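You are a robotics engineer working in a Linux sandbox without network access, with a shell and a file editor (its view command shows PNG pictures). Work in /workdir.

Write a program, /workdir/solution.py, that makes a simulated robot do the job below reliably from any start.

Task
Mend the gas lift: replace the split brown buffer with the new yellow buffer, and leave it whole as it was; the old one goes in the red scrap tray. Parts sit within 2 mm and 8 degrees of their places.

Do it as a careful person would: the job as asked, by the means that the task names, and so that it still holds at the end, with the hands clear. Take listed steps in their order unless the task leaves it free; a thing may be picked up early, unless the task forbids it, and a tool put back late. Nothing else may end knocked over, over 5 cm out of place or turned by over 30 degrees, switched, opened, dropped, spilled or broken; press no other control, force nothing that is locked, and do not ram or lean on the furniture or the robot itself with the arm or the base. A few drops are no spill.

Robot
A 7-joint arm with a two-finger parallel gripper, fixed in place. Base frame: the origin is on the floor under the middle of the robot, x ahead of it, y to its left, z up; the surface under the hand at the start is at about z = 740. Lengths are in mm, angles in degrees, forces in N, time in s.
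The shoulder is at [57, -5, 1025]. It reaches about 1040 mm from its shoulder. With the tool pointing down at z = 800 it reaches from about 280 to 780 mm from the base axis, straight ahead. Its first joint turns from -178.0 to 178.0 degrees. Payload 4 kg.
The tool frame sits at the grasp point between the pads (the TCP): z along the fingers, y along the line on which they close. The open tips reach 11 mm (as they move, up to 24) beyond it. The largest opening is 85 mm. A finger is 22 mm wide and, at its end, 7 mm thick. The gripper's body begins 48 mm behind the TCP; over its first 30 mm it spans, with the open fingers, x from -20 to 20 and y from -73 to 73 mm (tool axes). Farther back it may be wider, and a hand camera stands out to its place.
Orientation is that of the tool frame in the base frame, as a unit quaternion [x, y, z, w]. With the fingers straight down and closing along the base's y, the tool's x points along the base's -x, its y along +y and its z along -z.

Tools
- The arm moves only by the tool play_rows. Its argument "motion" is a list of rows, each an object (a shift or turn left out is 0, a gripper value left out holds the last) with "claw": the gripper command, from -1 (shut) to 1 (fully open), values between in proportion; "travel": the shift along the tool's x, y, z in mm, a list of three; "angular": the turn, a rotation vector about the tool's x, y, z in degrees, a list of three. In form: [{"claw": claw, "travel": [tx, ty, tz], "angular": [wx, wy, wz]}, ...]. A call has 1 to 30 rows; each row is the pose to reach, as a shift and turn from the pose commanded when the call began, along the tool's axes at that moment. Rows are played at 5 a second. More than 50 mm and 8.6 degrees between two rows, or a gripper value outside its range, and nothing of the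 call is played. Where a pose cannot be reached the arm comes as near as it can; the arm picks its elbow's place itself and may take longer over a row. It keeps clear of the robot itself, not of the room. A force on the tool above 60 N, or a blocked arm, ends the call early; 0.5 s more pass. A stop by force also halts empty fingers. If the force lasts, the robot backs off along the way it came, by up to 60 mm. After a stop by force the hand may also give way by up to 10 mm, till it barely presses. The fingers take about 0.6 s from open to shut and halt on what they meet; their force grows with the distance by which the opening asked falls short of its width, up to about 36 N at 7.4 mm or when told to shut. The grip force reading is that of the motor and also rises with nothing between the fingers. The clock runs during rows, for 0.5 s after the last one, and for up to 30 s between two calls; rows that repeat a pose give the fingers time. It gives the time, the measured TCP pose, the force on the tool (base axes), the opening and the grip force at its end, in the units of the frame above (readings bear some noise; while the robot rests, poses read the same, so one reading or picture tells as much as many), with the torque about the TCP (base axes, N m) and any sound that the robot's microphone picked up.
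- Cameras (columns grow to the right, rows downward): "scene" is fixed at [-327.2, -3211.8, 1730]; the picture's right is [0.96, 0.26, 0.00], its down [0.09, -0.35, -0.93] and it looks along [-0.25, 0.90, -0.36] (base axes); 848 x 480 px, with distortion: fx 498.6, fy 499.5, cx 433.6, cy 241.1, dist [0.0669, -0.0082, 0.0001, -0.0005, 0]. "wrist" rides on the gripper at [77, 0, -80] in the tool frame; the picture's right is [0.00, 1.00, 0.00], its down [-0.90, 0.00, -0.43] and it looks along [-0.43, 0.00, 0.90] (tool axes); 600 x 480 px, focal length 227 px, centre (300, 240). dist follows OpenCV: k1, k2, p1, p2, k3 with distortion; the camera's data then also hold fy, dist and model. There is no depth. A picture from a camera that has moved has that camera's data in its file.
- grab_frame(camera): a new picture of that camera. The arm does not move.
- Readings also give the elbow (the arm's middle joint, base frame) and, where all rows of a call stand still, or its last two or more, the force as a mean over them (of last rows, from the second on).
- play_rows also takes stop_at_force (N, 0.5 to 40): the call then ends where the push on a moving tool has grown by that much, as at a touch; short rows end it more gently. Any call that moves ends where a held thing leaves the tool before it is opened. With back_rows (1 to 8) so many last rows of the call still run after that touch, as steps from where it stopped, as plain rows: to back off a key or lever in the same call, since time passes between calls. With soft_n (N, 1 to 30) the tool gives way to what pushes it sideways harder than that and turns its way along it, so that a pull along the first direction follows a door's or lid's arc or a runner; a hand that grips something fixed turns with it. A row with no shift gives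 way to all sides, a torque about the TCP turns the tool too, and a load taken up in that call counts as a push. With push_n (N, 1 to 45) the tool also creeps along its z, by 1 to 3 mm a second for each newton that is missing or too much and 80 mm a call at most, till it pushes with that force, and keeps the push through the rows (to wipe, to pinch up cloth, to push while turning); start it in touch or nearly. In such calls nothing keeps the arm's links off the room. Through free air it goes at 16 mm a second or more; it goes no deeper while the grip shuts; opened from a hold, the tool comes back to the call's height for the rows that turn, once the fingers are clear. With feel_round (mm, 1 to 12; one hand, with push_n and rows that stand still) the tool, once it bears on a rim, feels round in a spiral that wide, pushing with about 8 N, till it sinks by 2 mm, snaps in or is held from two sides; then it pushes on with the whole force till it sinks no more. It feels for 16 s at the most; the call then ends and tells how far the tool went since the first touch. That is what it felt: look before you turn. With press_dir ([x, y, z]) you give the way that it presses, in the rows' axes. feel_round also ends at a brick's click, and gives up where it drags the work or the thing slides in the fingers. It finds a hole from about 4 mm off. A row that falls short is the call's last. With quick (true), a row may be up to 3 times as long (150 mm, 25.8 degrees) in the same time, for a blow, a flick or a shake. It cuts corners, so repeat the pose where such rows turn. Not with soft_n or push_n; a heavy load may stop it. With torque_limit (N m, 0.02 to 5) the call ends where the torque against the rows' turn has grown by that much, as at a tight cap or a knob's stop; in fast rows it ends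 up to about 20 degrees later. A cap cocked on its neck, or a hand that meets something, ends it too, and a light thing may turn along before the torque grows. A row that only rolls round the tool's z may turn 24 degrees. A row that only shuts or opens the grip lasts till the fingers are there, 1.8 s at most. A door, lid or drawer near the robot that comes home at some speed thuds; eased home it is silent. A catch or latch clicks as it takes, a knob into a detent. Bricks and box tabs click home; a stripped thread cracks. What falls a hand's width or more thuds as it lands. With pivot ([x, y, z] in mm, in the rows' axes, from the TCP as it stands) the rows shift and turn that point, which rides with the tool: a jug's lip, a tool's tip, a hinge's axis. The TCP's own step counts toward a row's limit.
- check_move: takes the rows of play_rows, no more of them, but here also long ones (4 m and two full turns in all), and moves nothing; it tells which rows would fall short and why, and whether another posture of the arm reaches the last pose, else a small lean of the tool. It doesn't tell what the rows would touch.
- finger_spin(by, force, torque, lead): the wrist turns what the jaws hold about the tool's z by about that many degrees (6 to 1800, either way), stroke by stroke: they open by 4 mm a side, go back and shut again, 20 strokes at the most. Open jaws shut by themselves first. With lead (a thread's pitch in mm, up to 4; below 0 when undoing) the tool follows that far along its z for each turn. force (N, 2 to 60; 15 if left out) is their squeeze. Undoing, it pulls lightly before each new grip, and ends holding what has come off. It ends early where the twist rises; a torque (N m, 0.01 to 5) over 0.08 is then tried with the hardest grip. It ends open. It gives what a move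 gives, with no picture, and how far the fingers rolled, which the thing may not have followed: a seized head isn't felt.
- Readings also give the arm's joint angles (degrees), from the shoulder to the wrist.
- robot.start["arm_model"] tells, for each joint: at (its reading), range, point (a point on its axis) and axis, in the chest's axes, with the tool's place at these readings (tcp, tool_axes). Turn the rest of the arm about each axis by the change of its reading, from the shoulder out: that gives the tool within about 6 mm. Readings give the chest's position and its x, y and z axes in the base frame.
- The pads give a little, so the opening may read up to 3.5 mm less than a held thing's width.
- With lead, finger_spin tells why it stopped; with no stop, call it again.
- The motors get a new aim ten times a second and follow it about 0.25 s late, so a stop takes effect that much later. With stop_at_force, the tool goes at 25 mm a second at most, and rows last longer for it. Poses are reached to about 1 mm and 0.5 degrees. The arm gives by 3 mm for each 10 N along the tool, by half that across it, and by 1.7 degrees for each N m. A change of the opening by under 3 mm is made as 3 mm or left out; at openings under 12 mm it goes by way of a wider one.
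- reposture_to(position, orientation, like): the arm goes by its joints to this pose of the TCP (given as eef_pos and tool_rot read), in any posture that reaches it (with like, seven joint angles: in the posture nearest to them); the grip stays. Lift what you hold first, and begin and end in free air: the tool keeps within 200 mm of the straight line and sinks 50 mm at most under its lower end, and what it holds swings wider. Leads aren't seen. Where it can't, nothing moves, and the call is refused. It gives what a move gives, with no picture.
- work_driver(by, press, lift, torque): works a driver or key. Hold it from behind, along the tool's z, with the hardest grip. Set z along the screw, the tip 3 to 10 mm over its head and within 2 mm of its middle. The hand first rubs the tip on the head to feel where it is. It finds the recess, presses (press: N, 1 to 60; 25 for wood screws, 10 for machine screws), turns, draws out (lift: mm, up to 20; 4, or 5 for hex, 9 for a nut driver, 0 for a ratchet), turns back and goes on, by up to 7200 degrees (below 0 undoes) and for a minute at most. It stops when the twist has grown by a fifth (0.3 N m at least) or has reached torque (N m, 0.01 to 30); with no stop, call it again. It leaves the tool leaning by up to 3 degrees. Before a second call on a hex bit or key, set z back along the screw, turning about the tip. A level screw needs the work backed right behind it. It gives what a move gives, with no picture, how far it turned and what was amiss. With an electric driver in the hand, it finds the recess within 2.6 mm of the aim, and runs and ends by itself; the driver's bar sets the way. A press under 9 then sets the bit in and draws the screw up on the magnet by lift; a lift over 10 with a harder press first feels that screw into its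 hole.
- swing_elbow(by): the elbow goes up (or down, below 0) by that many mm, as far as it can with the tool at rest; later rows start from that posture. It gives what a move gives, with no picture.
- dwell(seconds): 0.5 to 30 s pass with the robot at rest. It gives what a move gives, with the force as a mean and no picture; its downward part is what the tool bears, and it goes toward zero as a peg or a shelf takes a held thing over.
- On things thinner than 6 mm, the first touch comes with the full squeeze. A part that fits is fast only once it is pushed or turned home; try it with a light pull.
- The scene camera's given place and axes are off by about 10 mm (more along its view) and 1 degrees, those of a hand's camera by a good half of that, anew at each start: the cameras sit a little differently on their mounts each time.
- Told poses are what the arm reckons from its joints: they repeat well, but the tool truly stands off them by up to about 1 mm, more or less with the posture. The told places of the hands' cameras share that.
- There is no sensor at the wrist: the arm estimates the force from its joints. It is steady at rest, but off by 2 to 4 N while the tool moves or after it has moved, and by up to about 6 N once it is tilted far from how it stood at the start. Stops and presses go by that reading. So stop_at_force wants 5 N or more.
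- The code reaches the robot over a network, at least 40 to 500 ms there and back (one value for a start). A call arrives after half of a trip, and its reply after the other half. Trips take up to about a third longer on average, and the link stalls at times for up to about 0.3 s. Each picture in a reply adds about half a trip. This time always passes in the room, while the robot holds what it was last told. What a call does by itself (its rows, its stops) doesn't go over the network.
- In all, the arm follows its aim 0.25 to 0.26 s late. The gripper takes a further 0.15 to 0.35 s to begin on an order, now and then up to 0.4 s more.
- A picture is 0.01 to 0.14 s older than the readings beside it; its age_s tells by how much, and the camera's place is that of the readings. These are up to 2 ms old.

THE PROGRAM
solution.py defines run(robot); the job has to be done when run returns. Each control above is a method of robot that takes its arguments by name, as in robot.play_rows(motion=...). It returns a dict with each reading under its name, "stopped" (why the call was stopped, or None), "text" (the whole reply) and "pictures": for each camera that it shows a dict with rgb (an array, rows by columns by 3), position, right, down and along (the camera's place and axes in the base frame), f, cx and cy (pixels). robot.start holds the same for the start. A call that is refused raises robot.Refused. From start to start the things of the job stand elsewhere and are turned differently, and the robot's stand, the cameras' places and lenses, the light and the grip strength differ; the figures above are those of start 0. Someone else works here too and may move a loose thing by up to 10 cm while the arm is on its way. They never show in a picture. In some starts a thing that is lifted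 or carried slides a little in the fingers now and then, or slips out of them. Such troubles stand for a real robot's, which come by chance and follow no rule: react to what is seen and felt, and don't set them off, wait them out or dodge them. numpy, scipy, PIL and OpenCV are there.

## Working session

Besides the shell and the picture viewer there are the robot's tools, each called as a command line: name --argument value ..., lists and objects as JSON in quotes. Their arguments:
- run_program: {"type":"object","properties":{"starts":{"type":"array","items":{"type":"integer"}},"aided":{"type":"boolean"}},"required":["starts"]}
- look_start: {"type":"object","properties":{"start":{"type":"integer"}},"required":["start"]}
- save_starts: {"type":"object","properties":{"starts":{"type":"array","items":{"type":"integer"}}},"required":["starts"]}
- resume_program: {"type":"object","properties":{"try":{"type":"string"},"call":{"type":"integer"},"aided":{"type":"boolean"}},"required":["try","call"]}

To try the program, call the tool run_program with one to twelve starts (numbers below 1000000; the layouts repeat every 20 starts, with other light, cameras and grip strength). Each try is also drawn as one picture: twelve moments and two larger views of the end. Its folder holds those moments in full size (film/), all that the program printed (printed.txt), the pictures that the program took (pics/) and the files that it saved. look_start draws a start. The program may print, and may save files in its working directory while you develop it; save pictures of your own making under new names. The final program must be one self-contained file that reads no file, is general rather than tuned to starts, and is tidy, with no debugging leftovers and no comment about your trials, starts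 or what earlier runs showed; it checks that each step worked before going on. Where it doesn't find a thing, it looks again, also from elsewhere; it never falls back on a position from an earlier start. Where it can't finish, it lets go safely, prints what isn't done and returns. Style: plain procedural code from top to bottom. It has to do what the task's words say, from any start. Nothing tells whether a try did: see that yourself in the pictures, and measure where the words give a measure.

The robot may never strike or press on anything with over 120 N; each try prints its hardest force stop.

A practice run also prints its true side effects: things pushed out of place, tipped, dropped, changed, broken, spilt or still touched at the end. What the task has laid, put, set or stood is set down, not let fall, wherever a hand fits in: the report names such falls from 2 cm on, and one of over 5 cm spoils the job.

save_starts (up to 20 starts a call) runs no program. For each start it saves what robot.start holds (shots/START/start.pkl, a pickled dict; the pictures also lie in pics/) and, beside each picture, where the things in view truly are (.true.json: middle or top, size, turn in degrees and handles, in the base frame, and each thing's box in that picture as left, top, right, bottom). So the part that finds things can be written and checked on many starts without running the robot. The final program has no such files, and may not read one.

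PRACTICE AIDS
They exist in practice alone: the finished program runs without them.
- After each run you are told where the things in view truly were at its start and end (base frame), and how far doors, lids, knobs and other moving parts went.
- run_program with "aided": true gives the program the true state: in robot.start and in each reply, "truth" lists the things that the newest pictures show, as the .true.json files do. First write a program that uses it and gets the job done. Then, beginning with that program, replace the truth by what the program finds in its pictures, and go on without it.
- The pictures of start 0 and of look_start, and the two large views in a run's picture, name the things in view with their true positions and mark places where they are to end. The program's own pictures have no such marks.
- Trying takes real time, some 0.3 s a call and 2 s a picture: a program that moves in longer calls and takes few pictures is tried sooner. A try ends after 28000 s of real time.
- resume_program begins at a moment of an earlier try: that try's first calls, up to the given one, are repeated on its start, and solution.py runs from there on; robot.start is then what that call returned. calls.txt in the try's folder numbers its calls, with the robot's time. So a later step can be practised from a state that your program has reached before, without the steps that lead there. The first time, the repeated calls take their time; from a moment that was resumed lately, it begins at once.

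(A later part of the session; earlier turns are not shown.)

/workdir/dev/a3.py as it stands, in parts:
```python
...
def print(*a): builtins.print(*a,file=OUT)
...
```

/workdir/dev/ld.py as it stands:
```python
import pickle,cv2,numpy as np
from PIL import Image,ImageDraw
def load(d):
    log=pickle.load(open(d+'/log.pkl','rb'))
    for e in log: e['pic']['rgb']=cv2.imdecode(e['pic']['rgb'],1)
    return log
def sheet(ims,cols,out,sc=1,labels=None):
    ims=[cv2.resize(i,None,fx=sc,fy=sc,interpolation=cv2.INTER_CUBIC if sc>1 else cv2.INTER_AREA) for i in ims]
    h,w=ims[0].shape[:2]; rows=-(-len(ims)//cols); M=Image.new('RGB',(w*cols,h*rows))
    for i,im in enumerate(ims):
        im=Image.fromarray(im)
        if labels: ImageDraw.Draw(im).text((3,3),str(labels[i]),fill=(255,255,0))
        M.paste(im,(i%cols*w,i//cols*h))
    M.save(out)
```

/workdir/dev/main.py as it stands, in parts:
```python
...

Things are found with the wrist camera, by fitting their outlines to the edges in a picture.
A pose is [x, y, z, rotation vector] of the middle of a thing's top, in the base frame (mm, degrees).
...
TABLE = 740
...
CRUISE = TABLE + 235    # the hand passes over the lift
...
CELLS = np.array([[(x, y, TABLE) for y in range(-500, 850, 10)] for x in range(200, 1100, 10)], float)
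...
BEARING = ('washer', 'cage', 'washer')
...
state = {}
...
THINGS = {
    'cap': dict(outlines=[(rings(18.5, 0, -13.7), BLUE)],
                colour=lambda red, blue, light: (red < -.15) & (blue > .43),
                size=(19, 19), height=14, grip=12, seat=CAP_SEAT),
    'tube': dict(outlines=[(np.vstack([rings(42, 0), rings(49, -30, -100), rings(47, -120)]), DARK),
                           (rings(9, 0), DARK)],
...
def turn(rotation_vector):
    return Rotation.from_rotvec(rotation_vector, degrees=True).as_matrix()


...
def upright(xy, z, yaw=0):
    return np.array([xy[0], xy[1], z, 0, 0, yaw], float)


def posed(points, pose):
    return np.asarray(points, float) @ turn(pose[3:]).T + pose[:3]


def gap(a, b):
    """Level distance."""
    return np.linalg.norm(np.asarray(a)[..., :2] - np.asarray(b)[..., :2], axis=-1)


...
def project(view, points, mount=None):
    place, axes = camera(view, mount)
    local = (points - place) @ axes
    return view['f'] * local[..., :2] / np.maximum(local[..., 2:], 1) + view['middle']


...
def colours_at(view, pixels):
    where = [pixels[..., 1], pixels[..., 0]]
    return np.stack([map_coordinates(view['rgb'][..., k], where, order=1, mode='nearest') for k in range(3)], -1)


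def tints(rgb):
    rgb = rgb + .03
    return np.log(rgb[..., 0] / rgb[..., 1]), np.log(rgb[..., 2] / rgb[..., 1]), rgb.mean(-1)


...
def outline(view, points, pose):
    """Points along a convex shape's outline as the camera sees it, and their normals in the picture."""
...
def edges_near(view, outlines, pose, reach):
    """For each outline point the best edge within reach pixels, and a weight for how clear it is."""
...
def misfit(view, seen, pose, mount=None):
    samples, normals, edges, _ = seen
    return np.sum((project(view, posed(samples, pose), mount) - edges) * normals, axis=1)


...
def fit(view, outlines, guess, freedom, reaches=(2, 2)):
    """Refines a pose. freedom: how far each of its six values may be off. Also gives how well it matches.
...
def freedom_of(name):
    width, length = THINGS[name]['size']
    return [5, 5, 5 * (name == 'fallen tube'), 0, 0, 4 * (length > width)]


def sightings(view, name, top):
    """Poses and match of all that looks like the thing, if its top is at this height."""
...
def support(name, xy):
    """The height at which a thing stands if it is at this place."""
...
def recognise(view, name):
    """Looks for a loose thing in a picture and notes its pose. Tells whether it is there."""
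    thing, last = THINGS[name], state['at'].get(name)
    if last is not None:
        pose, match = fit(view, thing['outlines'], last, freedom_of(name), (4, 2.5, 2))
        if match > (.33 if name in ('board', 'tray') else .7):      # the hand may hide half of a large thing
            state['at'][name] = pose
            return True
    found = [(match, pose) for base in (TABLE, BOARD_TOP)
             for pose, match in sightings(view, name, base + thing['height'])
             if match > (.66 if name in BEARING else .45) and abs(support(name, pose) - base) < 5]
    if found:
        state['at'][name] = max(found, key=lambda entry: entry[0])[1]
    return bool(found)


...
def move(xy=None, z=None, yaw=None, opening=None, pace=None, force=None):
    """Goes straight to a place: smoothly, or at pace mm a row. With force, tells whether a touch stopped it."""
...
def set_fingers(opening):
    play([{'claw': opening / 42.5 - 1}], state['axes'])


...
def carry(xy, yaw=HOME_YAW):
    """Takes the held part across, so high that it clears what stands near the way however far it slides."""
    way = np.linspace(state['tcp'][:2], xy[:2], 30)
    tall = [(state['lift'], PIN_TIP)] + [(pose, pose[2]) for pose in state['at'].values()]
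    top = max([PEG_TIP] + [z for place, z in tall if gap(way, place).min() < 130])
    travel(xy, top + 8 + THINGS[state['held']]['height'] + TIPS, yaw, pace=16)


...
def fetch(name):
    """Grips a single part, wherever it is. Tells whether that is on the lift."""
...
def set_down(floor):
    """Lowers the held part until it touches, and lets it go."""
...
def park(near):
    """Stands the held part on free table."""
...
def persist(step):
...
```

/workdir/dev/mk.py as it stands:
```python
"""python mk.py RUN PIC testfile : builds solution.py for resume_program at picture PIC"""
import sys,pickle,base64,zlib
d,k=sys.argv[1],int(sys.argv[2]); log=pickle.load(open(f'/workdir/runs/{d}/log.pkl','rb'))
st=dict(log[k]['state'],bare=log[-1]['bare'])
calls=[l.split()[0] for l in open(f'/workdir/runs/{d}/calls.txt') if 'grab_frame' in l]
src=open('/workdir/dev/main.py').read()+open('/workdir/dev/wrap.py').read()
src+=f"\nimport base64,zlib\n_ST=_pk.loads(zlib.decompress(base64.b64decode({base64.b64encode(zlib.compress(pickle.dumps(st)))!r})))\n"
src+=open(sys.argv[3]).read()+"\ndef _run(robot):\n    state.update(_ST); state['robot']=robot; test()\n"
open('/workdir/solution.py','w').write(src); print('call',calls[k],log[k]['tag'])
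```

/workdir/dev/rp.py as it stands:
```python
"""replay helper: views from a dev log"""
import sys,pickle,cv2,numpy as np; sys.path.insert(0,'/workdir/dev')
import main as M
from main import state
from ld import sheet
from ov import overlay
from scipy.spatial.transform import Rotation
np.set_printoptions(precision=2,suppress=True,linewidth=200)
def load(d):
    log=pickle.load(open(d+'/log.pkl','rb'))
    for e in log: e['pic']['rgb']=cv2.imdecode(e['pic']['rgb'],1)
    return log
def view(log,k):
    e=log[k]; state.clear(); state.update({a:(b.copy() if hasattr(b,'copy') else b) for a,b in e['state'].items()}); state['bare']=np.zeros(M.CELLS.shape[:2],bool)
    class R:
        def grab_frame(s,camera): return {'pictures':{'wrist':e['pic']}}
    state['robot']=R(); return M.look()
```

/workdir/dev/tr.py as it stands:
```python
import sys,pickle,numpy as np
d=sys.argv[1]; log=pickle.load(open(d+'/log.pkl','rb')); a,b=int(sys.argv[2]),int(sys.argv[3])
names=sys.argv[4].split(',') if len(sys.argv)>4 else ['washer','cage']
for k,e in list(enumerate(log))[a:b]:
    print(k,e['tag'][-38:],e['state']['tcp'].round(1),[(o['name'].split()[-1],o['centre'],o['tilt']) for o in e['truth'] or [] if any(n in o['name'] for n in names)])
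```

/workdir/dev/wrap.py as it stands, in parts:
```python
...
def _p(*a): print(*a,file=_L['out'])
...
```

resume_program --try "042_start70616" --call 210 --aided true

```text
start 70616: the program ran to its end; ended at 472 s after 98 calls; force stops 0; side effects: none; picture: runs/048_start70616/film.png
truly, at the start (base frame, mm): yellow buffer middle [682.0, 17.0, 751.0], turned 65.0 degrees; outer tube middle [556.0, 150.0, 852.0], turned -90.0 degrees; retaining cap middle [556.0, 150.0, 920.0], turned -90.0 degrees; scrap top [539.0, -132.0, 744.0], turned -62.0 degrees; parking board middle [526.0, 370.0, 759.0], turned -90.0 degrees
truly, at the end (base frame, mm): outer tube middle [457.0, 641.0, 800.0], turned -146.0 degrees; retaining cap middle [401.0, 160.0, 747.0], turned -90.0 degrees; parking board middle [526.0, 370.0, 759.0], turned -90.0 degrees; leaflet middle [773.0, 399.0, 873.0], turned -83.0 degrees
(330, 600) ok
!! Unfinished the tube does not stay in sight
(470, 620) FAILED the tube does not stay in sight
```

```bash
cd /workdir/dev; grep -v "^  [a-z]" ../runs/048_start70616/log.txt | cut -c1-220; python tr.py ../runs/048_start70616 0 40 tube
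```

```text
== SPOT (330, 600) -90
   > clear_yaw ([380.0, 380.0, 836.0], -90)
PIC 0 test/fetch/come_over
   > recognise ('tube', False, [380.0, 380.0, 860.0, 0.0, 0.0, 0.0], [0.03, 0.15, 0.01])
PIC 1 test/fetch/come_over/search_for
   > recognise ('tube', False, None, [0.2, 0.28, 0.18, 0.28])
   > recognise ('fallen tube', False, None, [0.16, 0.28, 0.17, 0.2, 0.04, 0.26])
PIC 2 test/fetch/come_over/search_for
   > recognise ('tube', False, None, [0.02, 0.26, 0.15, 0.28])
   > recognise ('fallen tube', False, None, [0.11, 0.18, 0.07, 0.21, 0.02, 0.18])
PIC 3 test/fetch/come_over/search_for
   > recognise ('tube', False, None, [])
   > recognise ('fallen tube', False, None, [])
PIC 4 test/fetch/come_over/search_for
   > recognise ('tube', False, None, [0.33, 0.32])
   > recognise ('fallen tube', False, None, [])
PIC 5 test/fetch/come_over/search_for
   > recognise ('tube', False, None, [0.26, 0.36, 0.01, 0.37])
   > recognise ('fallen tube', False, None, [0.02, 0.05, 0.03, 0.03])
PIC 6 test/fetch/come_over/search_for
   > recognise ('tube', False, None, [0.23, 0.32, 0.22, 0.34])
   > recognise ('fallen tube', False, None, [0.11, 0.29, 0.16, 0.31, 0.17, 0.4])
PIC 7 test/fetch/come_over/search_for
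   > recognise ('tube', False, None, [0.02, 0.23, 0.38, 0.15, 0.01, 0.19, 0.32])
   > recognise ('fallen tube', False, None, [0.05, 0.11, 0.19, 0.3, 0.12, 0.1, 0.18, 0.28])
PIC 8 test/fetch/come_over/search_for
   > recognise ('tube', True, [347.05, 573.8, 860.0, 0.0, 0.0, 0.0], [0.15, 0.21, 0.63, 0.33, 0.17, 0.23, 0.44, 0.35])
   > clear_yaw ([347.05, 573.8, 836.0], -90)
PIC 9 test/fetch/come_over
   > recognise ('tube', True, [347.3, 574.47, 860.0, 0.0, 0.0, 0.0], [0.56, 0.08, 0.56, 0.08, 0.35])
   > clear_yaw ([347.3, 574.47, 836.0], -90)
PIC 10 test/fetch/come_over
   > recognise ('tube', True, [347.09, 574.64, 860.0, 0.0, 0.0, 0.0], [0.78])
PIC 11 test/fetch/take
   > take ('tube', 'grasp', [-0.11, -0.31, 23.72], 'vs', [0.31, -0.75, 23.72], [0.75])
== SPOT (470, 620) -150
   > clear_yaw ([380.0, 380.0, 836.0], -90)
PIC 12 test/fetch/come_over
   > recognise ('tube', False, [380.0, 380.0, 860.0, 0.0, 0.0, 0.0], [0.03, 0.14, 0.15])
PIC 13 test/fetch/come_over/search_for
   > recognise ('tube', False, None, [0.23, 0.26, 0.25, 0.28])
   > recognise ('fallen tube', False, None, [0.12, 0.28, 0.07, 0.28])
PIC 14 test/fetch/come_over/search_for
   > recognise ('tube', False, None, [0.01, 0.28, 0.02, 0.27])
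   > recognise ('fallen tube', False, None, [0.13, 0.18, 0.15, 0.27, 0.03, 0.18])
PIC 15 test/fetch/come_over/search_for
   > recognise ('tube', False, None, [])
   > recognise ('fallen tube', False, None, [])
PIC 16 test/fetch/come_over/search_for
   > recognise ('tube', False, None, [0.35, 0.34])
   > recognise ('fallen tube', False, None, [])
PIC 17 test/fetch/come_over/search_for
   > recognise ('tube', False, None, [0.26, 0.36, 0.02])
   > recognise ('fallen tube', False, None, [0.03, 0.04, 0.03, 0.05])
PIC 18 test/fetch/come_over/search_for
   > recognise ('tube', False, None, [0.26, 0.35, 0.25, 0.33])
   > recognise ('fallen tube', False, None, [0.1, 0.29, 0.06, 0.29, 0.2, 0.4])
PIC 19 test/fetch/come_over/search_for
   > recognise ('tube', True, [456.34, 642.4, 860.0, 0.0, 0.0, 0.0], [0.58, 0.18, 0.38, 0.2, 0.01, 0.52, 0.16, 0.37])
   > clear_yaw ([456.34, 642.4, 836.0], -150)
PIC 20 test/fetch/come_over
   > recognise ('tube', True, [455.91, 641.59, 860.0, 0.0, 0.0, 0.0], [0.54, 0.17, 0.54, 0.15, 0.32])
   > clear_yaw ([455.91, 641.59, 836.0], -150)
PIC 21 test/fetch/come_over
   > recognise ('tube', False, [455.91, 641.59, 860.0, 0.0, 0.0, 0.0], [0.38, 0.15, 0.39, 0.19])
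PIC 22 test/fetch/come_over/search_for
   > recognise ('tube', True, [457.46, 642.35, 860.0, 0.0, 0.0, 0.0], [0.81, 0.18, 0.39, 0.58, 0.15, 0.34])
   > clear_yaw ([457.46, 642.35, 836.0], -150)
PIC 23 test/fetch/come_over
   > recognise ('tube', True, [456.03, 641.08, 860.0, 0.0, 0.0, 0.0], [0.53, 0.17, 0.53, 0.18, 0.31])
   > clear_yaw ([456.03, 641.08, 836.0], -150)
PIC 24 test/fetch/come_over
   > recognise ('tube', False, [456.03, 641.08, 860.0, 0.0, 0.0, 0.0], [0.34, 0.14, 0.35, 0.2])
PIC 25 test/fetch/come_over/search_for
   > recognise ('tube', True, [457.26, 642.58, 860.0, 0.0, 0.0, 0.0], [0.77, 0.17, 0.54, 0.15])
   > clear_yaw ([457.26, 642.58, 836.0], -150)
PIC 26 test/fetch/come_over
   > recognise ('tube', True, [456.51, 641.27, 860.0, 0.0, 0.0, 0.0], [0.52, 0.15, 0.52, 0.23, 0.29])
   > clear_yaw ([456.51, 641.27, 836.0], -150)
PIC 27 test/fetch/come_over
   > recognise ('tube', False, [456.51, 641.27, 860.0, 0.0, 0.0, 0.0], [0.43, 0.43, 0.21])
PIC 28 test/fetch/come_over/search_for
   > recognise ('tube', True, [457.02, 642.97, 860.0, 0.0, 0.0, 0.0], [0.76, 0.15, 0.33, 0.53, 0.16, 0.33])
   > clear_yaw ([457.02, 642.97, 836.0], -155)
PIC 29 test/fetch/come_over
   > recognise ('tube', True, [455.74, 641.58, 860.0, 0.0, 0.0, 0.0], [0.57, 0.16, 0.56, 0.14, 0.43])
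   > clear_yaw ([455.74, 641.58, 836.0], -150)
PIC 30 test/fetch/come_over
   > recognise ('tube', False, [455.74, 641.58, 860.0, 0.0, 0.0, 0.0], [0.39, 0.39, 0.2])
PIC 31 test/fetch/come_over/search_for
   > recognise ('tube', True, [457.25, 642.3, 860.0, 0.0, 0.0, 0.0], [0.77, 0.22, 0.4, 0.56, 0.22, 0.36])
!! Unfinished the tube does not stay in sight
cpu 11.394139277
0 test/fetch/come_over [379.6 379.4 974. ] [('tube', [348.0, 574.0, 800.0], 0)]
1 test/fetch/come_over/search_for [ 380.6  289.8 1069.8] [('tube', [348.0, 574.0, 800.0], 0)]
2 test/fetch/come_over/search_for [ 379.3  189.8 1069.8] [('tube', [348.0, 574.0, 800.0], 0)]
3 test/fetch/come_over/search_for [ 560.6  -61.  1069. ] [('tube', [348.0, 574.0, 800.0], 0)]
4 test/fetch/come_over/search_for [ 559.5   59.2 1070.4] [('tube', [348.0, 574.0, 800.0], 0)]
5 test/fetch/come_over/search_for [ 560.9  180.  1071.8] [('tube', [348.0, 574.0, 800.0], 0)]
6 test/fetch/come_over/search_for [ 539.6  297.4 1072.4] [('tube', [348.0, 574.0, 800.0], 0)]
7 test/fetch/come_over/search_for [ 479.4  519.7 1072.4] [('tube', [348.0, 574.0, 800.0], 0)]
8 test/fetch/come_over/search_for [ 360.   578.7 1070. ] [('tube', [348.0, 574.0, 800.0], 0)]
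9 test/fetch/come_over [347.  573.  975.4] [('tube', [348.0, 574.0, 800.0], 0)]
10 test/fetch/come_over [348.2 573.5 904.4] [('tube', [348.0, 574.0, 800.0], 0)]
11 test/fetch/take [347.  574.4 836.2] [('tube', [348.0, 574.0, 800.0], 0)]
12 test/fetch/come_over [379.9 379.7 973.3] [('tube', [457.0, 641.0, 800.0], 0)]
13 test/fetch/come_over/search_for [ 379.6  289.9 1069.4] [('tube', [457.0, 641.0, 800.0], 0)]
14 test/fetch/come_over/search_for [ 380.5  188.8 1069.6] [('tube', [457.0, 641.0, 800.0], 0)]
15 test/fetch/come_over/search_for [ 560.   -60.8 1068.4] [('tube', [457.0, 641.0, 800.0], 0)]
16 test/fetch/come_over/search_for [ 559.9   59.6 1070.8] [('tube', [457.0, 641.0, 800.0], 0)]
17 test/fetch/come_over/search_for [ 560.   179.1 1071.4] [('tube', [457.0, 641.0, 800.0], 0)]
18 test/fetch/come_over/search_for [ 539.9  298.5 1072.9] [('tube', [457.0, 641.0, 800.0], 0)]
19 test/fetch/come_over/search_for [ 480.3  519.4 1070.8] [('tube', [457.0, 641.0, 800.0], 0)]
20 test/fetch/come_over [456.8 642.8 974.7] [('tube', [457.0, 641.0, 800.0], 0)]
21 test/fetch/come_over [456.8 641.6 905.4] [('tube', [457.0, 641.0, 800.0], 0)]
22 test/fetch/come_over/search_for [ 456.1  552.1 1069.7] [('tube', [457.0, 641.0, 800.0], 0)]
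23 test/fetch/come_over [458.2 642.3 974.7] [('tube', [457.0, 641.0, 800.0], 0)]
24 test/fetch/come_over [456.1 641.  906.2] [('tube', [457.0, 641.0, 800.0], 0)]
25 test/fetch/come_over/search_for [ 455.8  551.3 1069. ] [('tube', [457.0, 641.0, 800.0], 0)]
26 test/fetch/come_over [456.8 642.2 975.3] [('tube', [457.0, 641.0, 800.0], 0)]
27 test/fetch/come_over [457.7 641.3 904. ] [('tube', [457.0, 641.0, 800.0], 0)]
28 test/fetch/come_over/search_for [ 457.   551.  1070.5] [('tube', [457.0, 641.0, 800.0], 0)]
29 test/fetch/come_over [456.9 643.2 974.7] [('tube', [457.0, 641.0, 800.0], 0)]
30 test/fetch/come_over [456.7 640.7 905. ] [('tube', [457.0, 641.0, 800.0], 0)]
31 test/fetch/come_over/search_for [ 455.2  551.5 1069.1] [('tube', [457.0, 641.0, 800.0], 0)]
```

```bash
cd /workdir/dev; cat ov.py; python - <<'E'
from rp import *
log=load('../runs/048_start70616')
ims=[]
for k in (9,10,20,21):
    v=view(log,k); im=cv2.cvtColor(log[k]['pic']['rgb'],cv2.COLOR_RGB2BGR)
    t=[o for o in log[k]['truth'] if 'tube' in o['name']][0]['centre']
    pose,m=M.fit(v,M.THINGS['tube']['outlines'],M.upright(t,860),[5,5,0,0,0,0],(4,2.5,2))
    seen=M.edges_near(v,M.THINGS['tube']['outlines'],pose,2); mis=M.misfit(v,seen,pose)
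    c=M.project(v,pose[:3]).astype(int); im=(np.clip(im/255.,0,1)**.6*255).astype(np.uint8); im=cv2.resize(im,None,fx=3,fy=3,interpolation=cv2.INTER_CUBIC)
    px=M.project(v,M.posed(seen[0],pose))
    for p,w,e in zip(px,seen[3],mis): cv2.circle(im,tuple(((p+.5)*3-.5).round().astype(int)),2,(0,int(255*w*(abs(e)<.8)),255-int(255*w*(abs(e)<.8))),-1)
    ims.append(im[max(0,c[1]*3-380):max(0,c[1]*3-380)+560,c[0]*3-200:c[0]*3+200]); print(k,m,pose)
cv2.imwrite('../pics/m1.png',np.hstack(ims))
E
```

```text
import cv2,numpy as np
def overlay(M,view,model,pose,half=40,sc=5,gain=130,draw=True,centre=None):
    c=np.round(M.project(view,pose[:3]) if centre is None else centre).astype(int)
    im=np.clip(view['rgb']*gain,0,255).astype(np.uint8)
    im=cv2.copyMakeBorder(im,300,300,300,300,cv2.BORDER_CONSTANT)
    c=np.clip(c,-200,680)
    im=im[c[1]-half+300:c[1]+half+300,c[0]-half+300:c[0]+half+300]
    im=cv2.resize(im,None,fx=sc,fy=sc,interpolation=cv2.INTER_CUBIC)
    if draw:
        for part in model:
            s,n=M.outline(view,part[0],pose)[:2]
            for p in M.project(view,M.posed(s,pose))[::2]:
                q=(p-c+half+.5)*sc-.5
                cv2.circle(im,(int(round(q[0])),int(round(q[1]))),1,(255,0,255),-1)
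    return im
9 0.5551145496191802 [347.3  574.44 860.     0.     0.     0.  ]
10 0.7823913066768673 [347.09 574.64 860.     0.     0.     0.  ]
20 0.5502783153344084 [455.91 641.62 860.     0.     0.     0.  ]
21 0.37723403927235205 [456.11 641.73 860.     0.     0.     0.  ]
```

View /workdir/pics/m1.png

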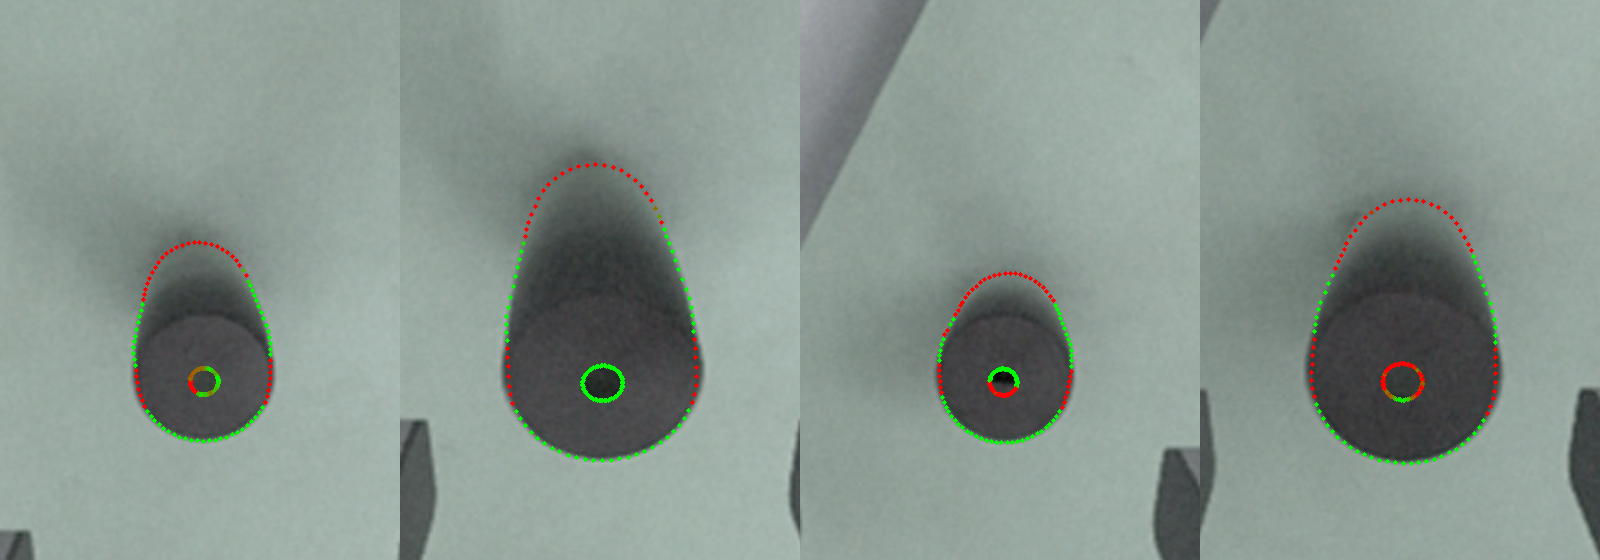

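```bash
cd /workdir/dev; cat > y8.py <<'E'
from rp import *
import glob
T=M.THINGS['tube']; rows=[]
for d in sorted(glob.glob('../runs/0[234][0-9]_*')):
    try: log=pickle.load(open(d+'/log.pkl','rb'))
    except Exception: continue
    for k,e in enumerate(log):
        if not e['truth'] or 'lift' not in e['state'] or e['state']['held'] or 'tube' not in e['state']['at']: continue
        if not (e['tag'].endswith('come_over') and 'peg' not in e['tag'] and ('tube' in e['tag'] or 'test/fetch' in e['tag']) and 'stand' not in e['tag'] or e['tag'].endswith('tube/park')): continue
        e['pic']['rgb']=cv2.imdecode(e['pic']['rgb'],1)
        try: v=view(log,k)
        except Exception as x: continue
        last=state['at']['tube']; t=[o for o in e['truth'] if 'tube' in o['name']]
        pose,m=M.fit(v,T['outlines'],last,[5,5,0,0,0,0],(4,2.5,2)); p1,m1=M.fit(v,T['outlines'][:1],last,[5,5,0,0,0,0],(4,2.5,2))
        err=M.gap(pose,t[0]['centre']) if t and t[0]['tilt']<5 else 99
        rows.append((d[8:],k,e['tag'][:22],round(m,2),round(m1,2),round(float(err),1),round(float(M.gap(pose,p1)),1)))
good=[r for r in rows if r[5]<4]; bad=[r for r in rows if r[5]>=4]
print(len(good),np.percentile([r[3] for r in good],[0,1,5,25,50]),np.percentile([r[4] for r in good],[0,1,5,25,50]),np.percentile([r[6] for r in good],[50,90,100]))
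for r in sorted(good,key=lambda r:r[3])[:14]: print(r)
print('bad')
for r in sorted(bad,key=lambda r:-r[3])[:14]: print(r)
E
python y8.py
```

```text
479 [0.   0.   0.54 0.75 0.77] [0.   0.   0.49 0.52 0.55] [0.1 0.4 3.8]
('039_start107', 1, 'test/fetch/come_over', np.float64(0.0), np.float64(0.0), 1.5, 0.0)
('039_start107', 2, 'test/fetch/come_over', np.float64(0.0), np.float64(0.0), 1.5, 0.0)
('039_start107', 3, 'test/fetch/come_over', np.float64(0.0), np.float64(0.0), 1.5, 0.0)
('039_start107', 4, 'test/fetch/come_over', np.float64(0.0), np.float64(0.0), 1.5, 0.0)
('039_start107', 7, 'test/fetch/come_over', np.float64(0.0), np.float64(0.0), 1.5, 0.0)
('039_start107', 17, 'test/fetch/come_over', np.float64(0.0), np.float64(0.0), 1.5, 0.0)
('039_start107', 20, 'test/fetch/come_over', np.float64(0.0), np.float64(0.0), 1.5, 0.0)
('039_start107', 23, 'test/fetch/come_over', np.float64(0.0), np.float64(0.0), 1.5, 0.0)
('039_start107', 26, 'test/fetch/come_over', np.float64(0.0), np.float64(0.0), 1.5, 0.0)
('039_start107', 29, 'test/fetch/come_over', np.float64(0.0), np.float64(0.0), 1.5, 0.0)
('039_start107', 6, 'test/fetch/come_over', np.float64(0.14), np.float64(0.29), 2.1, 0.0)
('025_start11', 34, 'park_tube/fetch/come_o', np.float64(0.18), np.float64(0.23), 3.0, 1.5)
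('039_start107', 11, 'test/fetch/come_over', np.float64(0.2), np.float64(0.41), 2.0, 0.0)
('024_start13', 63, 'park_tube/fetch/come_o', np.float64(0.21), np.float64(0.52), 2.0, 3.8)
bad
('025_start2', 29, 'take_tube_off/fetch/co', np.float64(0.67), np.float64(0.42), 4.1, 1.8)
('025_start11', 35, 'park_tube/fetch/come_o', np.float64(0.62), np.float64(0.46), 4.0, 1.8)
('020_start47', 76, 'put_tube_back/put_on_l', np.float64(0.32), np.float64(0.09), 99.0, 2.6)
('024_start2', 16, 'take_tube_off/fetch/co', np.float64(0.24), np.float64(0.15), 36.9, 5.8)
('023_start2', 34, 'park_tube/fetch/come_o', np.float64(0.23), np.float64(0.51), 4.2, 2.9)
('024_start13', 16, 'take_tube_off/fetch/co', np.float64(0.22), np.float64(0.19), 99.0, 1.0)
('023_start2', 24, 'park_tube/fetch/come_o', np.float64(0.2), np.float64(0.13), 99.0, 4.6)
('023_start5', 24, 'park_tube/fetch/come_o', np.float64(0.18), np.float64(0.11), 99.0, 3.3)
('025_start7', 16, 'take_tube_off/fetch/co', np.float64(0.13), np.float64(0.13), 99.0, 1.1)
('025_start11', 16, 'take_tube_off/fetch/co', np.float64(0.12), np.float64(0.18), 99.0, 2.2)
('025_start13', 28, 'take_tube_off/fetch/co', np.float64(0.12), np.float64(0.48), 8.7, 9.0)
('025_start2', 19, 'take_tube_off/fetch/co', np.float64(0.12), np.float64(0.09), 99.0, 4.8)
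('039_start107', 14, 'test/fetch/come_over', np.float64(0.1), np.float64(0.2), 6.9, 0.0)
('024_start9', 16, 'take_tube_off/fetch/co', np.float64(0.09), np.float64(0.1), 99.0, 0.4)
```

```bash
cd /workdir/dev; python - <<'E'
s=open('main.py').read()
old="""             if match > (.66 if name in BEARING else .45) and abs(support(name, pose) - base) < 5]
"""
new=old+"""    if name == 'tube' and last is not None and not found:       # in some light its bore does not show
        pose, match = fit(view, thing['outlines'][:1], last, freedom_of(name), (4, 2.5, 2))
        found = [(match, pose)] if match > .42 else []
"""
assert old in s
open('main.py','w').write(s.replace(old,new))
E
cat > z3.py <<'E'
SPOTS=[((470,620),-150,35),((330,600),-90,50),((440,600),-150,50),((300,480),-20,50),((420,-300),-160,50),((300,640),-130,50)]
def test():
    b=np.zeros(CELLS.shape[:2],bool); b[:,:state['bare'].shape[1]]=state['bare']; state['bare']=b
    state['bumps']=[]; state['at'].pop('tube',None); state['held']='tube'; state['grasp']=np.array([0,0,-24.])
    for xy,yaw,t in SPOTS:
        carry(xy,yaw); move(z=TABLE+125); state['tilt']=turn([0,-t,0]); move()
        if t<40: move(z=TABLE+85,pace=3,force=6)
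        state['held']=None; set_fingers(85); state['robot'].dwell(seconds=2); move(z=CRUISE); state['tilt']=np.eye(3); move()
        state['at']['tube']=upright((380,380),860); _p('== SPOT',xy,yaw)
        try: persist(lambda: fetch('tube')); print(xy,'ok')
        except Unfinished as e: print(xy,'FAILED',e); return
    park(state['tcp']); move(z=CRUISE)
E
python mk.py 043_start70616 65 z3.py
```

```text
call 215 put_tube_back/put_on_lift/fetch/take
```

resume_program --try "042_start70616" --call 210 --aided true

```text
start 70616: the program ran to its end; ended at 423 s after 70 calls; force stops 0; side effects: none; picture: runs/049_start70616/film.png
truly, at the start (base frame, mm): yellow buffer middle [682.0, 17.0, 751.0], turned 65.0 degrees; outer tube middle [556.0, 150.0, 852.0], turned -90.0 degrees; retaining cap middle [556.0, 150.0, 920.0], turned -90.0 degrees; scrap top [539.0, -132.0, 744.0], turned -62.0 degrees; parking board middle [526.0, 370.0, 759.0], turned -90.0 degrees
truly, at the end (base frame, mm): outer tube middle [356.0, 558.0, 800.0], turned -84.0 degrees; parking board middle [526.0, 370.0, 759.0], turned -90.0 degrees; leaflet middle [773.0, 399.0, 873.0], turned -83.0 degrees
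(470, 620) ok
(330, 600) ok
!! Setback the tube slipped out of the fingers
Traceback (most recent call last):
  File "solution.py", line 1117, in run
    try: _run(_Robot(robot))
         ~~~~^^^^^^^^^^^^^^^
  File "solution.py", line 1139, in _run
    state.update(_ST); state['robot']=robot; test()
                                             ~~~~^^
  File "solution.py", line 1130, in test
    carry(xy,yaw); move(z=TABLE+125); state['tilt']=turn([0,-t,0]); move()
    ~~~~~^^^^^^^^
  File "solution.py", line 493, in carry
    travel(xy, top + 8 + THINGS[state['held']]['height'] + TIPS, yaw, pace=16)
    ~~~~~~^^^^^^^^^^^^^^^^^^^^^^^^^^^^^^^^^^^^^^^^^^^^^^^^^^^^^^^^^^^^^^^^^^^^
  File "solution.py", line 482, in travel
    move(z=z, pace=pace)
    ~~~~^^^^^^^^^^^^^^^^
  File "solution.py", line 463, in move
    if play(rows, stretch[-1][1], **options)['stopped']:
       ~~~~^^^^^^^^^^^^^^^^^^^^^^^^^^^^^^^^^
  File "solution.py", line 431, in play
    raise Setback(f'{called(name)} slipped out of the fingers')
<run_path>.Setback: the tube slipped out of the fingers
```

```bash
cd /workdir/dev; cat > z3.py <<'E'
SPOTS=[((330,560),90),((420,560),30),((300,480),150),((400,-270),-90),((330,600),130),((300,330),-30),((300,600),60)]
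def test():
    b=np.zeros(CELLS.shape[:2],bool); b[:,:state['bare'].shape[1]]=state['bare']; state['bare']=b
    state['bumps']=[]; state['at'].pop('tube',None); state['held']='tube'; state['grasp']=np.array([0,0,-24.])
    for xy,a in SPOTS:
        def put():
            if not state['held']: fetch('tube')
            carry(xy,-90); set_down(TABLE)
        persist(put)
        u=np.array([np.cos(np.radians(a)),np.sin(np.radians(a))])
        move(z=930); move(xy-50*u,opening=0); move(z=868); move(xy+50*u,pace=14); state['robot'].dwell(seconds=2); move(z=CRUISE)
        _p('== SPOT',xy,a)
        try: persist(lambda: fetch('tube')); print(xy,'ok')
        except Unfinished as e: print(xy,'FAILED',e); return
    park(state['tcp']); move(z=CRUISE)
E
python mk.py 043_start70616 65 z3.py
```

```text
call 215 put_tube_back/put_on_lift/fetch/take
```

resume_program --try "042_start70616" --call 210 --aided true

```text
start 70616: the program ran to its end; ended at 714 s after 223 calls; force stops 0; side effects: gl tube on the floor; picture: runs/050_start70616/film.png
truly, at the start (base frame, mm): yellow buffer middle [682.0, 17.0, 751.0], turned 65.0 degrees; outer tube middle [556.0, 150.0, 852.0], turned -90.0 degrees; retaining cap middle [556.0, 150.0, 920.0], turned -90.0 degrees; scrap top [539.0, -132.0, 744.0], turned -62.0 degrees; parking board middle [526.0, 370.0, 759.0], turned -90.0 degrees
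truly, at the end (base frame, mm): yellow buffer middle [556.0, 150.0, 861.0], turned 105.0 degrees; bearing washer middle [556.0, 150.0, 901.0], turned -90.0 degrees; ball cage middle [556.0, 150.0, 904.0], turned -90.0 degrees; bearing washer middle [556.0, 150.0, 908.0], turned -86.0 degrees; outer tube middle [-31.0, 500.0, 25.0], turned 77.0 degrees; retaining cap middle [401.0, 160.0, 747.0], turned -90.0 degrees; split brown buffer middle [541.0, -132.0, 755.0], turned -145.0 degrees; scrap top [539.0, -132.0, 744.0], turned -62.0 degrees; red scrap tray middle [539.0, -132.0, 757.0], turned -62.0 degrees; leaflet middle [773.0, 399.0, 873.0], turned -83.0 degrees
(330, 560) ok
(420, 560) ok
!! Unfinished the fallen tube is nowhere to be seen
(300, 480) FAILED the fallen tube is nowhere to be seen
```

```bash
cd /workdir/dev; grep -n "== SPOT\|!!\|stopped" ../runs/050_start70616/log.txt | cut -c1-200;  python tr.py ../runs/050_start70616 0 70 tube | cut -c1-170
```

```text
4:  test/put/set_down/move 328.2 [329.7, 561.0, 835.8] F [2.3, 0.0, 0.6] w 48.6 g 35.3 stopped in row 10: the force on the tool changed by as much  
12:== SPOT (330, 560) 90
69:  fetch/come_over/search_for/stand_tube_up/set_down/move 408.6 [380.5, 299.2, 782.3] F [3.2, -0.1, -0.1] w 48.0 g 33.9 stopped in row 6: the force on the tool changed by as much a 
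93:  fetch/come_over/search_for/stand_tube_up/set_down/move 444.6 [337.5, 291.9, 831.9] F [3.9, 0.3, 0.0] w 47.7 g 34.2 stopped in row 8: the force on the tool changed by as much a 
111:  test/put/set_down/move 471.1 [420.4, 560.4, 836.0] F [1.7, -0.7, -1.1] w 48.0 g 34.8 stopped in row 10: the force on the tool changed by as much  
119:== SPOT (420, 560) 30
151:  fetch/come_over/search_for/stand_tube_up/set_down/move 533.1 [381.1, 420.0, 785.0] F [1.8, 1.7, -1.4] w 47.7 g 34.8 stopped in row 5: the force on the tool changed by as much a 
171:  fetch/come_over/search_for/stand_tube_up/set_down/move 567.7 [382.5, 415.0, 831.4] F [3.5, -1.3, 1.7] w 47.4 g 34.6 stopped in row 8: the force on the tool changed by as much a 
189:  test/put/set_down/move 591.6 [300.9, 480.3, 838.9] F [-0.1, -0.2, 0.1] w 47.4 g 34.5 stopped in row 8: the force on the tool changed by as much a 
197:== SPOT (300, 480) 150
335:!! Unfinished the fallen tube is nowhere to be seen
0 test/fetch/come_over [330.  561.2 975. ] [('tube', [376.0, 674.0, 765.0], 90)]
1 test/fetch/come_over/search_for [ 330.3  471.1 1070. ] [('tube', [376.0, 674.0, 765.0], 90)]
2 test/fetch/come_over/search_for [ 329.3  369.7 1070.4] [('tube', [376.0, 674.0, 765.0], 90)]
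3 test/fetch/come_over/search_for [ 560.5  -61.2 1069.7] [('tube', [376.0, 674.0, 765.0], 90)]
4 test/fetch/come_over/search_for [ 560.4   59.7 1070.3] [('tube', [376.0, 674.0, 765.0], 90)]
5 test/fetch/come_over/search_for [ 559.6  179.4 1070.2] [('tube', [376.0, 674.0, 765.0], 90)]
6 test/fetch/come_over/search_for [ 540.6  299.  1070.1] [('tube', [376.0, 674.0, 765.0], 90)]
7 test/fetch/come_over/search_for [ 479.6  518.5 1070.8] [('tube', [376.0, 674.0, 765.0], 90)]
8 ver/search_for/stand_tube_up/come_over [377.  674.8 975.1] [('tube', [376.0, 674.0, 765.0], 90)]
9 ver/search_for/stand_tube_up/come_over [375.1 675.9 904.9] [('tube', [376.0, 674.0, 765.0], 90)]
10 ome_over/search_for/stand_tube_up/take [382.1 695.9 782.6] [('tube', [376.0, 673.0, 765.0], 90)]
11 tch/come_over/search_for/stand_tube_up [382.2 696.8 782.5] [('tube', [376.0, 673.0, 765.0], 90)]
12 ver/search_for/stand_tube_up/come_over [380.2 321.2 975.1] [('tube', [337.0, 322.0, 765.0], 90)]
13 ver/search_for/stand_tube_up/come_over [335.5 318.6 975. ] [('tube', [337.0, 322.0, 765.0], 90)]
14 ver/search_for/stand_tube_up/come_over [337.3 320.1 896.9] [('tube', [337.0, 322.0, 765.0], 90)]
15 ome_over/search_for/stand_tube_up/take [337.5 292.4 770.8] [('tube', [337.0, 323.0, 764.0], 90)]
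16 test/fetch/come_over [337.9 284.4 974.4] [('tube', [338.0, 286.0, 800.0], 0)]
17 test/fetch/come_over [337.9 285.7 905. ] [('tube', [338.0, 286.0, 800.0], 0)]
18 test/fetch/take [338.  286.8 836.1] [('tube', [338.0, 287.0, 800.0], 0)]
19 test/fetch/come_over [420.3 560.9 975.6] [('tube', [514.0, 621.0, 765.0], 90)]
20 test/fetch/come_over/search_for [ 420.8  470.7 1070.6] [('tube', [514.0, 621.0, 765.0], 90)]
21 ver/search_for/stand_tube_up/come_over [515.1 621.4 973.7] [('tube', [514.0, 621.0, 765.0], 90)]
22 ver/search_for/stand_tube_up/come_over [515.5 622.2 901.4] [('tube', [514.0, 621.0, 765.0], 90)]
23 ome_over/search_for/stand_tube_up/take [534.  634.5 785.3] [('tube', [514.0, 621.0, 764.0], 90)]
24 tch/come_over/search_for/stand_tube_up [533.9 635.2 785.1] [('tube', [514.0, 621.0, 764.0], 90)]
25 ver/search_for/stand_tube_up/come_over [380.7 442.1 974.9] [('tube', [383.0, 445.0, 764.0], 90)]
26 ver/search_for/stand_tube_up/come_over [381.7 441.6 898.6] [('tube', [383.0, 445.0, 764.0], 90)]
27 ome_over/search_for/stand_tube_up/take [382.4 415.  769. ] [('tube', [383.0, 445.0, 764.0], 90)]
28 test/fetch/come_over [382.5 408.6 975.2] [('tube', [382.0, 410.0, 800.0], 0)]
29 test/fetch/come_over [381.8 411.  904.9] [('tube', [382.0, 410.0, 800.0], 0)]
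30 test/fetch/take [381.5 410.3 836. ] [('tube', [382.0, 410.0, 800.0], 0)]
31 test/fetch/come_over [300.6 480.8 974.7] [('tube', [-31.0, 500.0, 25.0], 90)]
32 test/fetch/come_over/search_for [ 300.9  390.4 1070.3] [('tube', [-31.0, 500.0, 25.0], 90)]
33 test/fetch/come_over/search_for [ 300.7  289.4 1070.3] [('tube', [-31.0, 500.0, 25.0], 90)]
34 test/fetch/come_over/search_for [ 560.2  -59.8 1069.2] [('tube', [-31.0, 500.0, 25.0], 90)]
35 test/fetch/come_over/search_for [ 559.8   58.  1071.4] [('tube', [-31.0, 500.0, 25.0], 90)]
36 test/fetch/come_over/search_for [ 560.2  179.7 1071. ] [('tube', [-31.0, 500.0, 25.0], 90)]
37 test/fetch/come_over/search_for [ 539.9  299.4 1070.7] [('tube', [-31.0, 500.0, 25.0], 90)]
38 test/fetch/come_over/search_for [ 480.   519.4 1070. ] [('tube', [-31.0, 500.0, 25.0], 90)]
39 test/fetch/come_over/search_for [ 360.4  578.7 1071.1] [('tube', [-31.0, 500.0, 25.0], 90)]
40 test/fetch/come_over/search_for [ 379.9  420.1 1071. ] [('tube', [-31.0, 500.0, 25.0], 90)]
41 test/fetch/come_over/search_for [ 400.4  198.8 1070.7] [('tube', [-31.0, 500.0, 25.0], 90)]
42 test/fetch/come_over/search_for [ 400.2  -21.3 1070.6] [('tube', [-31.0, 500.0, 25.0], 90)]
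43 test/fetch/come_over/search_for [ 400.3 -300.6 1070.2] [('tube', [-31.0, 500.0, 25.0], 90)]
44 test/fetch/come_over/search_for [ 620.  -320.6 1070.7] [('tube', [-31.0, 500.0, 25.0], 90)]
45 ver/search_for/stand_tube_up/come_over [ 820.7 -431.7  975.4] [('tube', [-31.0, 500.0, 25.0], 90)]
46 for/stand_tube_up/come_over/search_for [ 819.5 -495.9 1069.4] [('tube', [-31.0, 500.0, 25.0], 90)]
47 for/stand_tube_up/come_over/search_for [ 818.3 -503.3 1068.7] [('tube', [-31.0, 500.0, 25.0], 90)]
48 for/stand_tube_up/come_over/search_for [ 557.9  -61.6 1070.3] [('tube', [-31.0, 500.0, 25.0], 90)]
49 for/stand_tube_up/come_over/search_for [ 560.1   57.8 1070.2] [('tube', [-31.0, 500.0, 25.0], 90)]
50 for/stand_tube_up/come_over/search_for [ 559.   180.1 1070.2] [('tube', [-31.0, 500.0, 25.0], 90)]
51 for/stand_tube_up/come_over/search_for [ 539.6  298.9 1070.2] [('tube', [-31.0, 500.0, 25.0], 90)]
52 for/stand_tube_up/come_over/search_for [ 478.7  519.2 1070.5] [('tube', [-31.0, 500.0, 25.0], 90)]
53 ver/search_for/stand_tube_up/come_over [790.3 538.3 978.2] [('tube', [-31.0, 500.0, 25.0], 90)]
54 for/stand_tube_up/come_over/search_for [ 791.9  535.5 1066.4] [('tube', [-31.0, 500.0, 25.0], 90)]
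55 for/stand_tube_up/come_over/search_for [ 818.1  498.9 1069.4] [('tube', [-31.0, 500.0, 25.0], 90)]
56 for/stand_tube_up/come_over/search_for [ 560.3  -60.9 1071.6] [('tube', [-31.0, 500.0, 25.0], 90)]
57 for/stand_tube_up/come_over/search_for [ 559.2   59.7 1070.9] [('tube', [-31.0, 500.0, 25.0], 90)]
58 for/stand_tube_up/come_over/search_for [ 560.3  179.1 1070.7] [('tube', [-31.0, 500.0, 25.0], 90)]
59 for/stand_tube_up/come_over/search_for [ 539.7  299.8 1069.5] [('tube', [-31.0, 500.0, 25.0], 90)]
60 for/stand_tube_up/come_over/search_for [ 480.1  518.7 1070.7] [('tube', [-31.0, 500.0, 25.0], 90)]
61 for/stand_tube_up/come_over/search_for [ 359.8  579.4 1070.5] [('tube', [-31.0, 500.0, 25.0], 90)]
62 for/stand_tube_up/come_over/search_for [ 379.9  419.1 1070.7] [('tube', [-31.0, 500.0, 25.0], 90)]
63 for/stand_tube_up/come_over/search_for [ 401.1  200.2 1070.7] [('tube', [-31.0, 500.0, 25.0], 90)]
64 for/stand_tube_up/come_over/search_for [ 399.9  -21.7 1071.9] [('tube', [-31.0, 500.0, 25.0], 90)]
65 for/stand_tube_up/come_over/search_for [ 400.6 -300.3 1071.6] [('tube', [-31.0, 500.0, 25.0], 90)]
66 for/stand_tube_up/come_over/search_for [ 619.5 -320.8 1073. ] [('tube', [-31.0, 500.0, 25.0], 90)]
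67 for/stand_tube_up/come_over/search_for [ 700.5 -120.5 1072.3] [('tube', [-31.0, 500.0, 25.0], 90)]
68 for/stand_tube_up/come_over/search_for [ 700.4   57.8 1071.4] [('tube', [-31.0, 500.0, 25.0], 90)]
```

```bash
cd /workdir/dev; cat > y9.py <<'E'
from rp import *
import glob,collections
from multiprocessing import Pool
TR={'cap':'cap','tube':'tube','fallen tube':'tube','new buffer':'yellow','old buffer':'brown','board':'board','tray':'red scrap','washer':'washer','cage':'cage'}
def share(v,name,pose,d):
    s,n=M.outline(v,M.THINGS[name]['outlines'][0][0],pose); r,b,l=M.tints(M.colours_at(v,M.project(v,M.posed(s,pose))+d*n))
    return round(float(np.mean((abs(r+b)<.09)&(abs(r-b)<.09)&(l>.5))),2)
def one(d):
    rows=[]
    try: log=pickle.load(open(d+'/log.pkl','rb'))
    except Exception: return rows
    fin=log[-1]['state']
    if 'tcp from camera' not in fin: return rows
    for k,e in enumerate(log):
        if not e['truth'] or not (k<4 and 'survey' in e['tag'] or 'search_for' in e['tag'] or e['tag'].endswith('fetch/come_over')): continue
        e['pic']['rgb']=cv2.imdecode(e['pic']['rgb'],1)
        if 'tcp from camera' not in e['state']:
            for a in ('mount','lift'): e['state'][a]=fin[a]
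        v=view(log,k)
        for name in TR:
            for pose,m in M.sightings(v,name,740+M.THINGS[name]['height']):
                if m>(.66 if name in M.BEARING else .45) and M.support(name,pose)==740:
                    t=[o for o in e['truth'] if TR[name] in o['name'] and 'centre' in o and M.gap(o['centre'],pose)<20 and o['foot_top_z'][0]<745]
                    rows.append((d[8:],k,name,bool(t),round(float(m),2),share(v,name,pose,8),pose[:2].round().tolist()))
    return rows
ds=sorted(glob.glob('../runs/02[3-9]_*')+glob.glob('../runs/03[0-9]_*')+glob.glob('../runs/0[45][0-9]_*'))
with Pool(8) as p: rows=sum(p.map(one,ds),[])
pickle.dump(rows,open('/tmp/rows.pkl','wb'))
for name in TR:
    for ok in (True,False):
        r=[x for x in rows if x[2]==name and x[3]==ok]
        if r: print(name,ok,len(r),'match',np.percentile([x[4] for x in r],[0,5,50,100]),'share',np.percentile([x[5] for x in r],[0,1,5,50,95,100]))
E
nproc; time timeout 560 python y9.py
```

```text
2
cap True 645 match [0.45 0.54 0.72 1.  ] share [0.17 0.55 0.73 1.   1.   1.  ]
cap False 397 match [0.45 0.46 0.53 0.92] share [0.   0.   0.   0.   0.14 0.46]
tube True 181 match [0.49 0.55 0.77 0.88] share [0.79 0.81 0.99 1.   1.   1.  ]
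tube False 2 match [0.49 0.49 0.49 0.5 ] share [0.62 0.62 0.62 0.63 0.64 0.64]
fallen tube True 115 match [0.45 0.56 0.77 0.96] share [0.11 0.12 0.53 0.93 1.   1.  ]
fallen tube False 55 match [0.45 0.45 0.5  0.6 ] share [0.   0.   0.   0.44 0.74 0.8 ]
new buffer True 715 match [0.45 0.82 0.97 1.  ] share [0.19 0.48 0.67 1.   1.   1.  ]
new buffer False 20 match [0.45 0.46 0.51 0.58] share [0.   0.02 0.08 0.41 0.68 0.71]
old buffer True 3 match [0.84 0.84 0.89 0.97] share [1. 1. 1. 1. 1. 1.]
old buffer False 13 match [0.45 0.45 0.47 0.61] share [0.17 0.2  0.3  0.49 0.81 0.82]
board True 707 match [0.45 0.48 0.85 1.  ] share [0.31 0.51 0.7  1.   1.   1.  ]
tray True 496 match [0.45 0.51 0.77 0.93] share [0.32 0.49 0.64 1.   1.   1.  ]
tray False 166 match [0.45 0.46 0.7  0.94] share [0.39 0.47 0.54 0.86 1.   1.  ]
washer True 38 match [0.66 0.7  1.   1.  ] share [0.52 0.54 0.74 0.87 1.   1.  ]
washer False 7 match [0.67 0.67 0.7  0.73] share [0.   0.   0.   0.53 0.97 1.  ]
cage True 13 match [0.77 0.77 1.   1.  ] share [0.49 0.51 0.59 0.69 0.89 1.  ]
cage False 111 match [0.67 0.67 0.74 0.88] share [0.38 0.4  0.5  1.   1.   1.  ]
real	7m36.673s
user	13m58.497s
sys	0m3.266s
```

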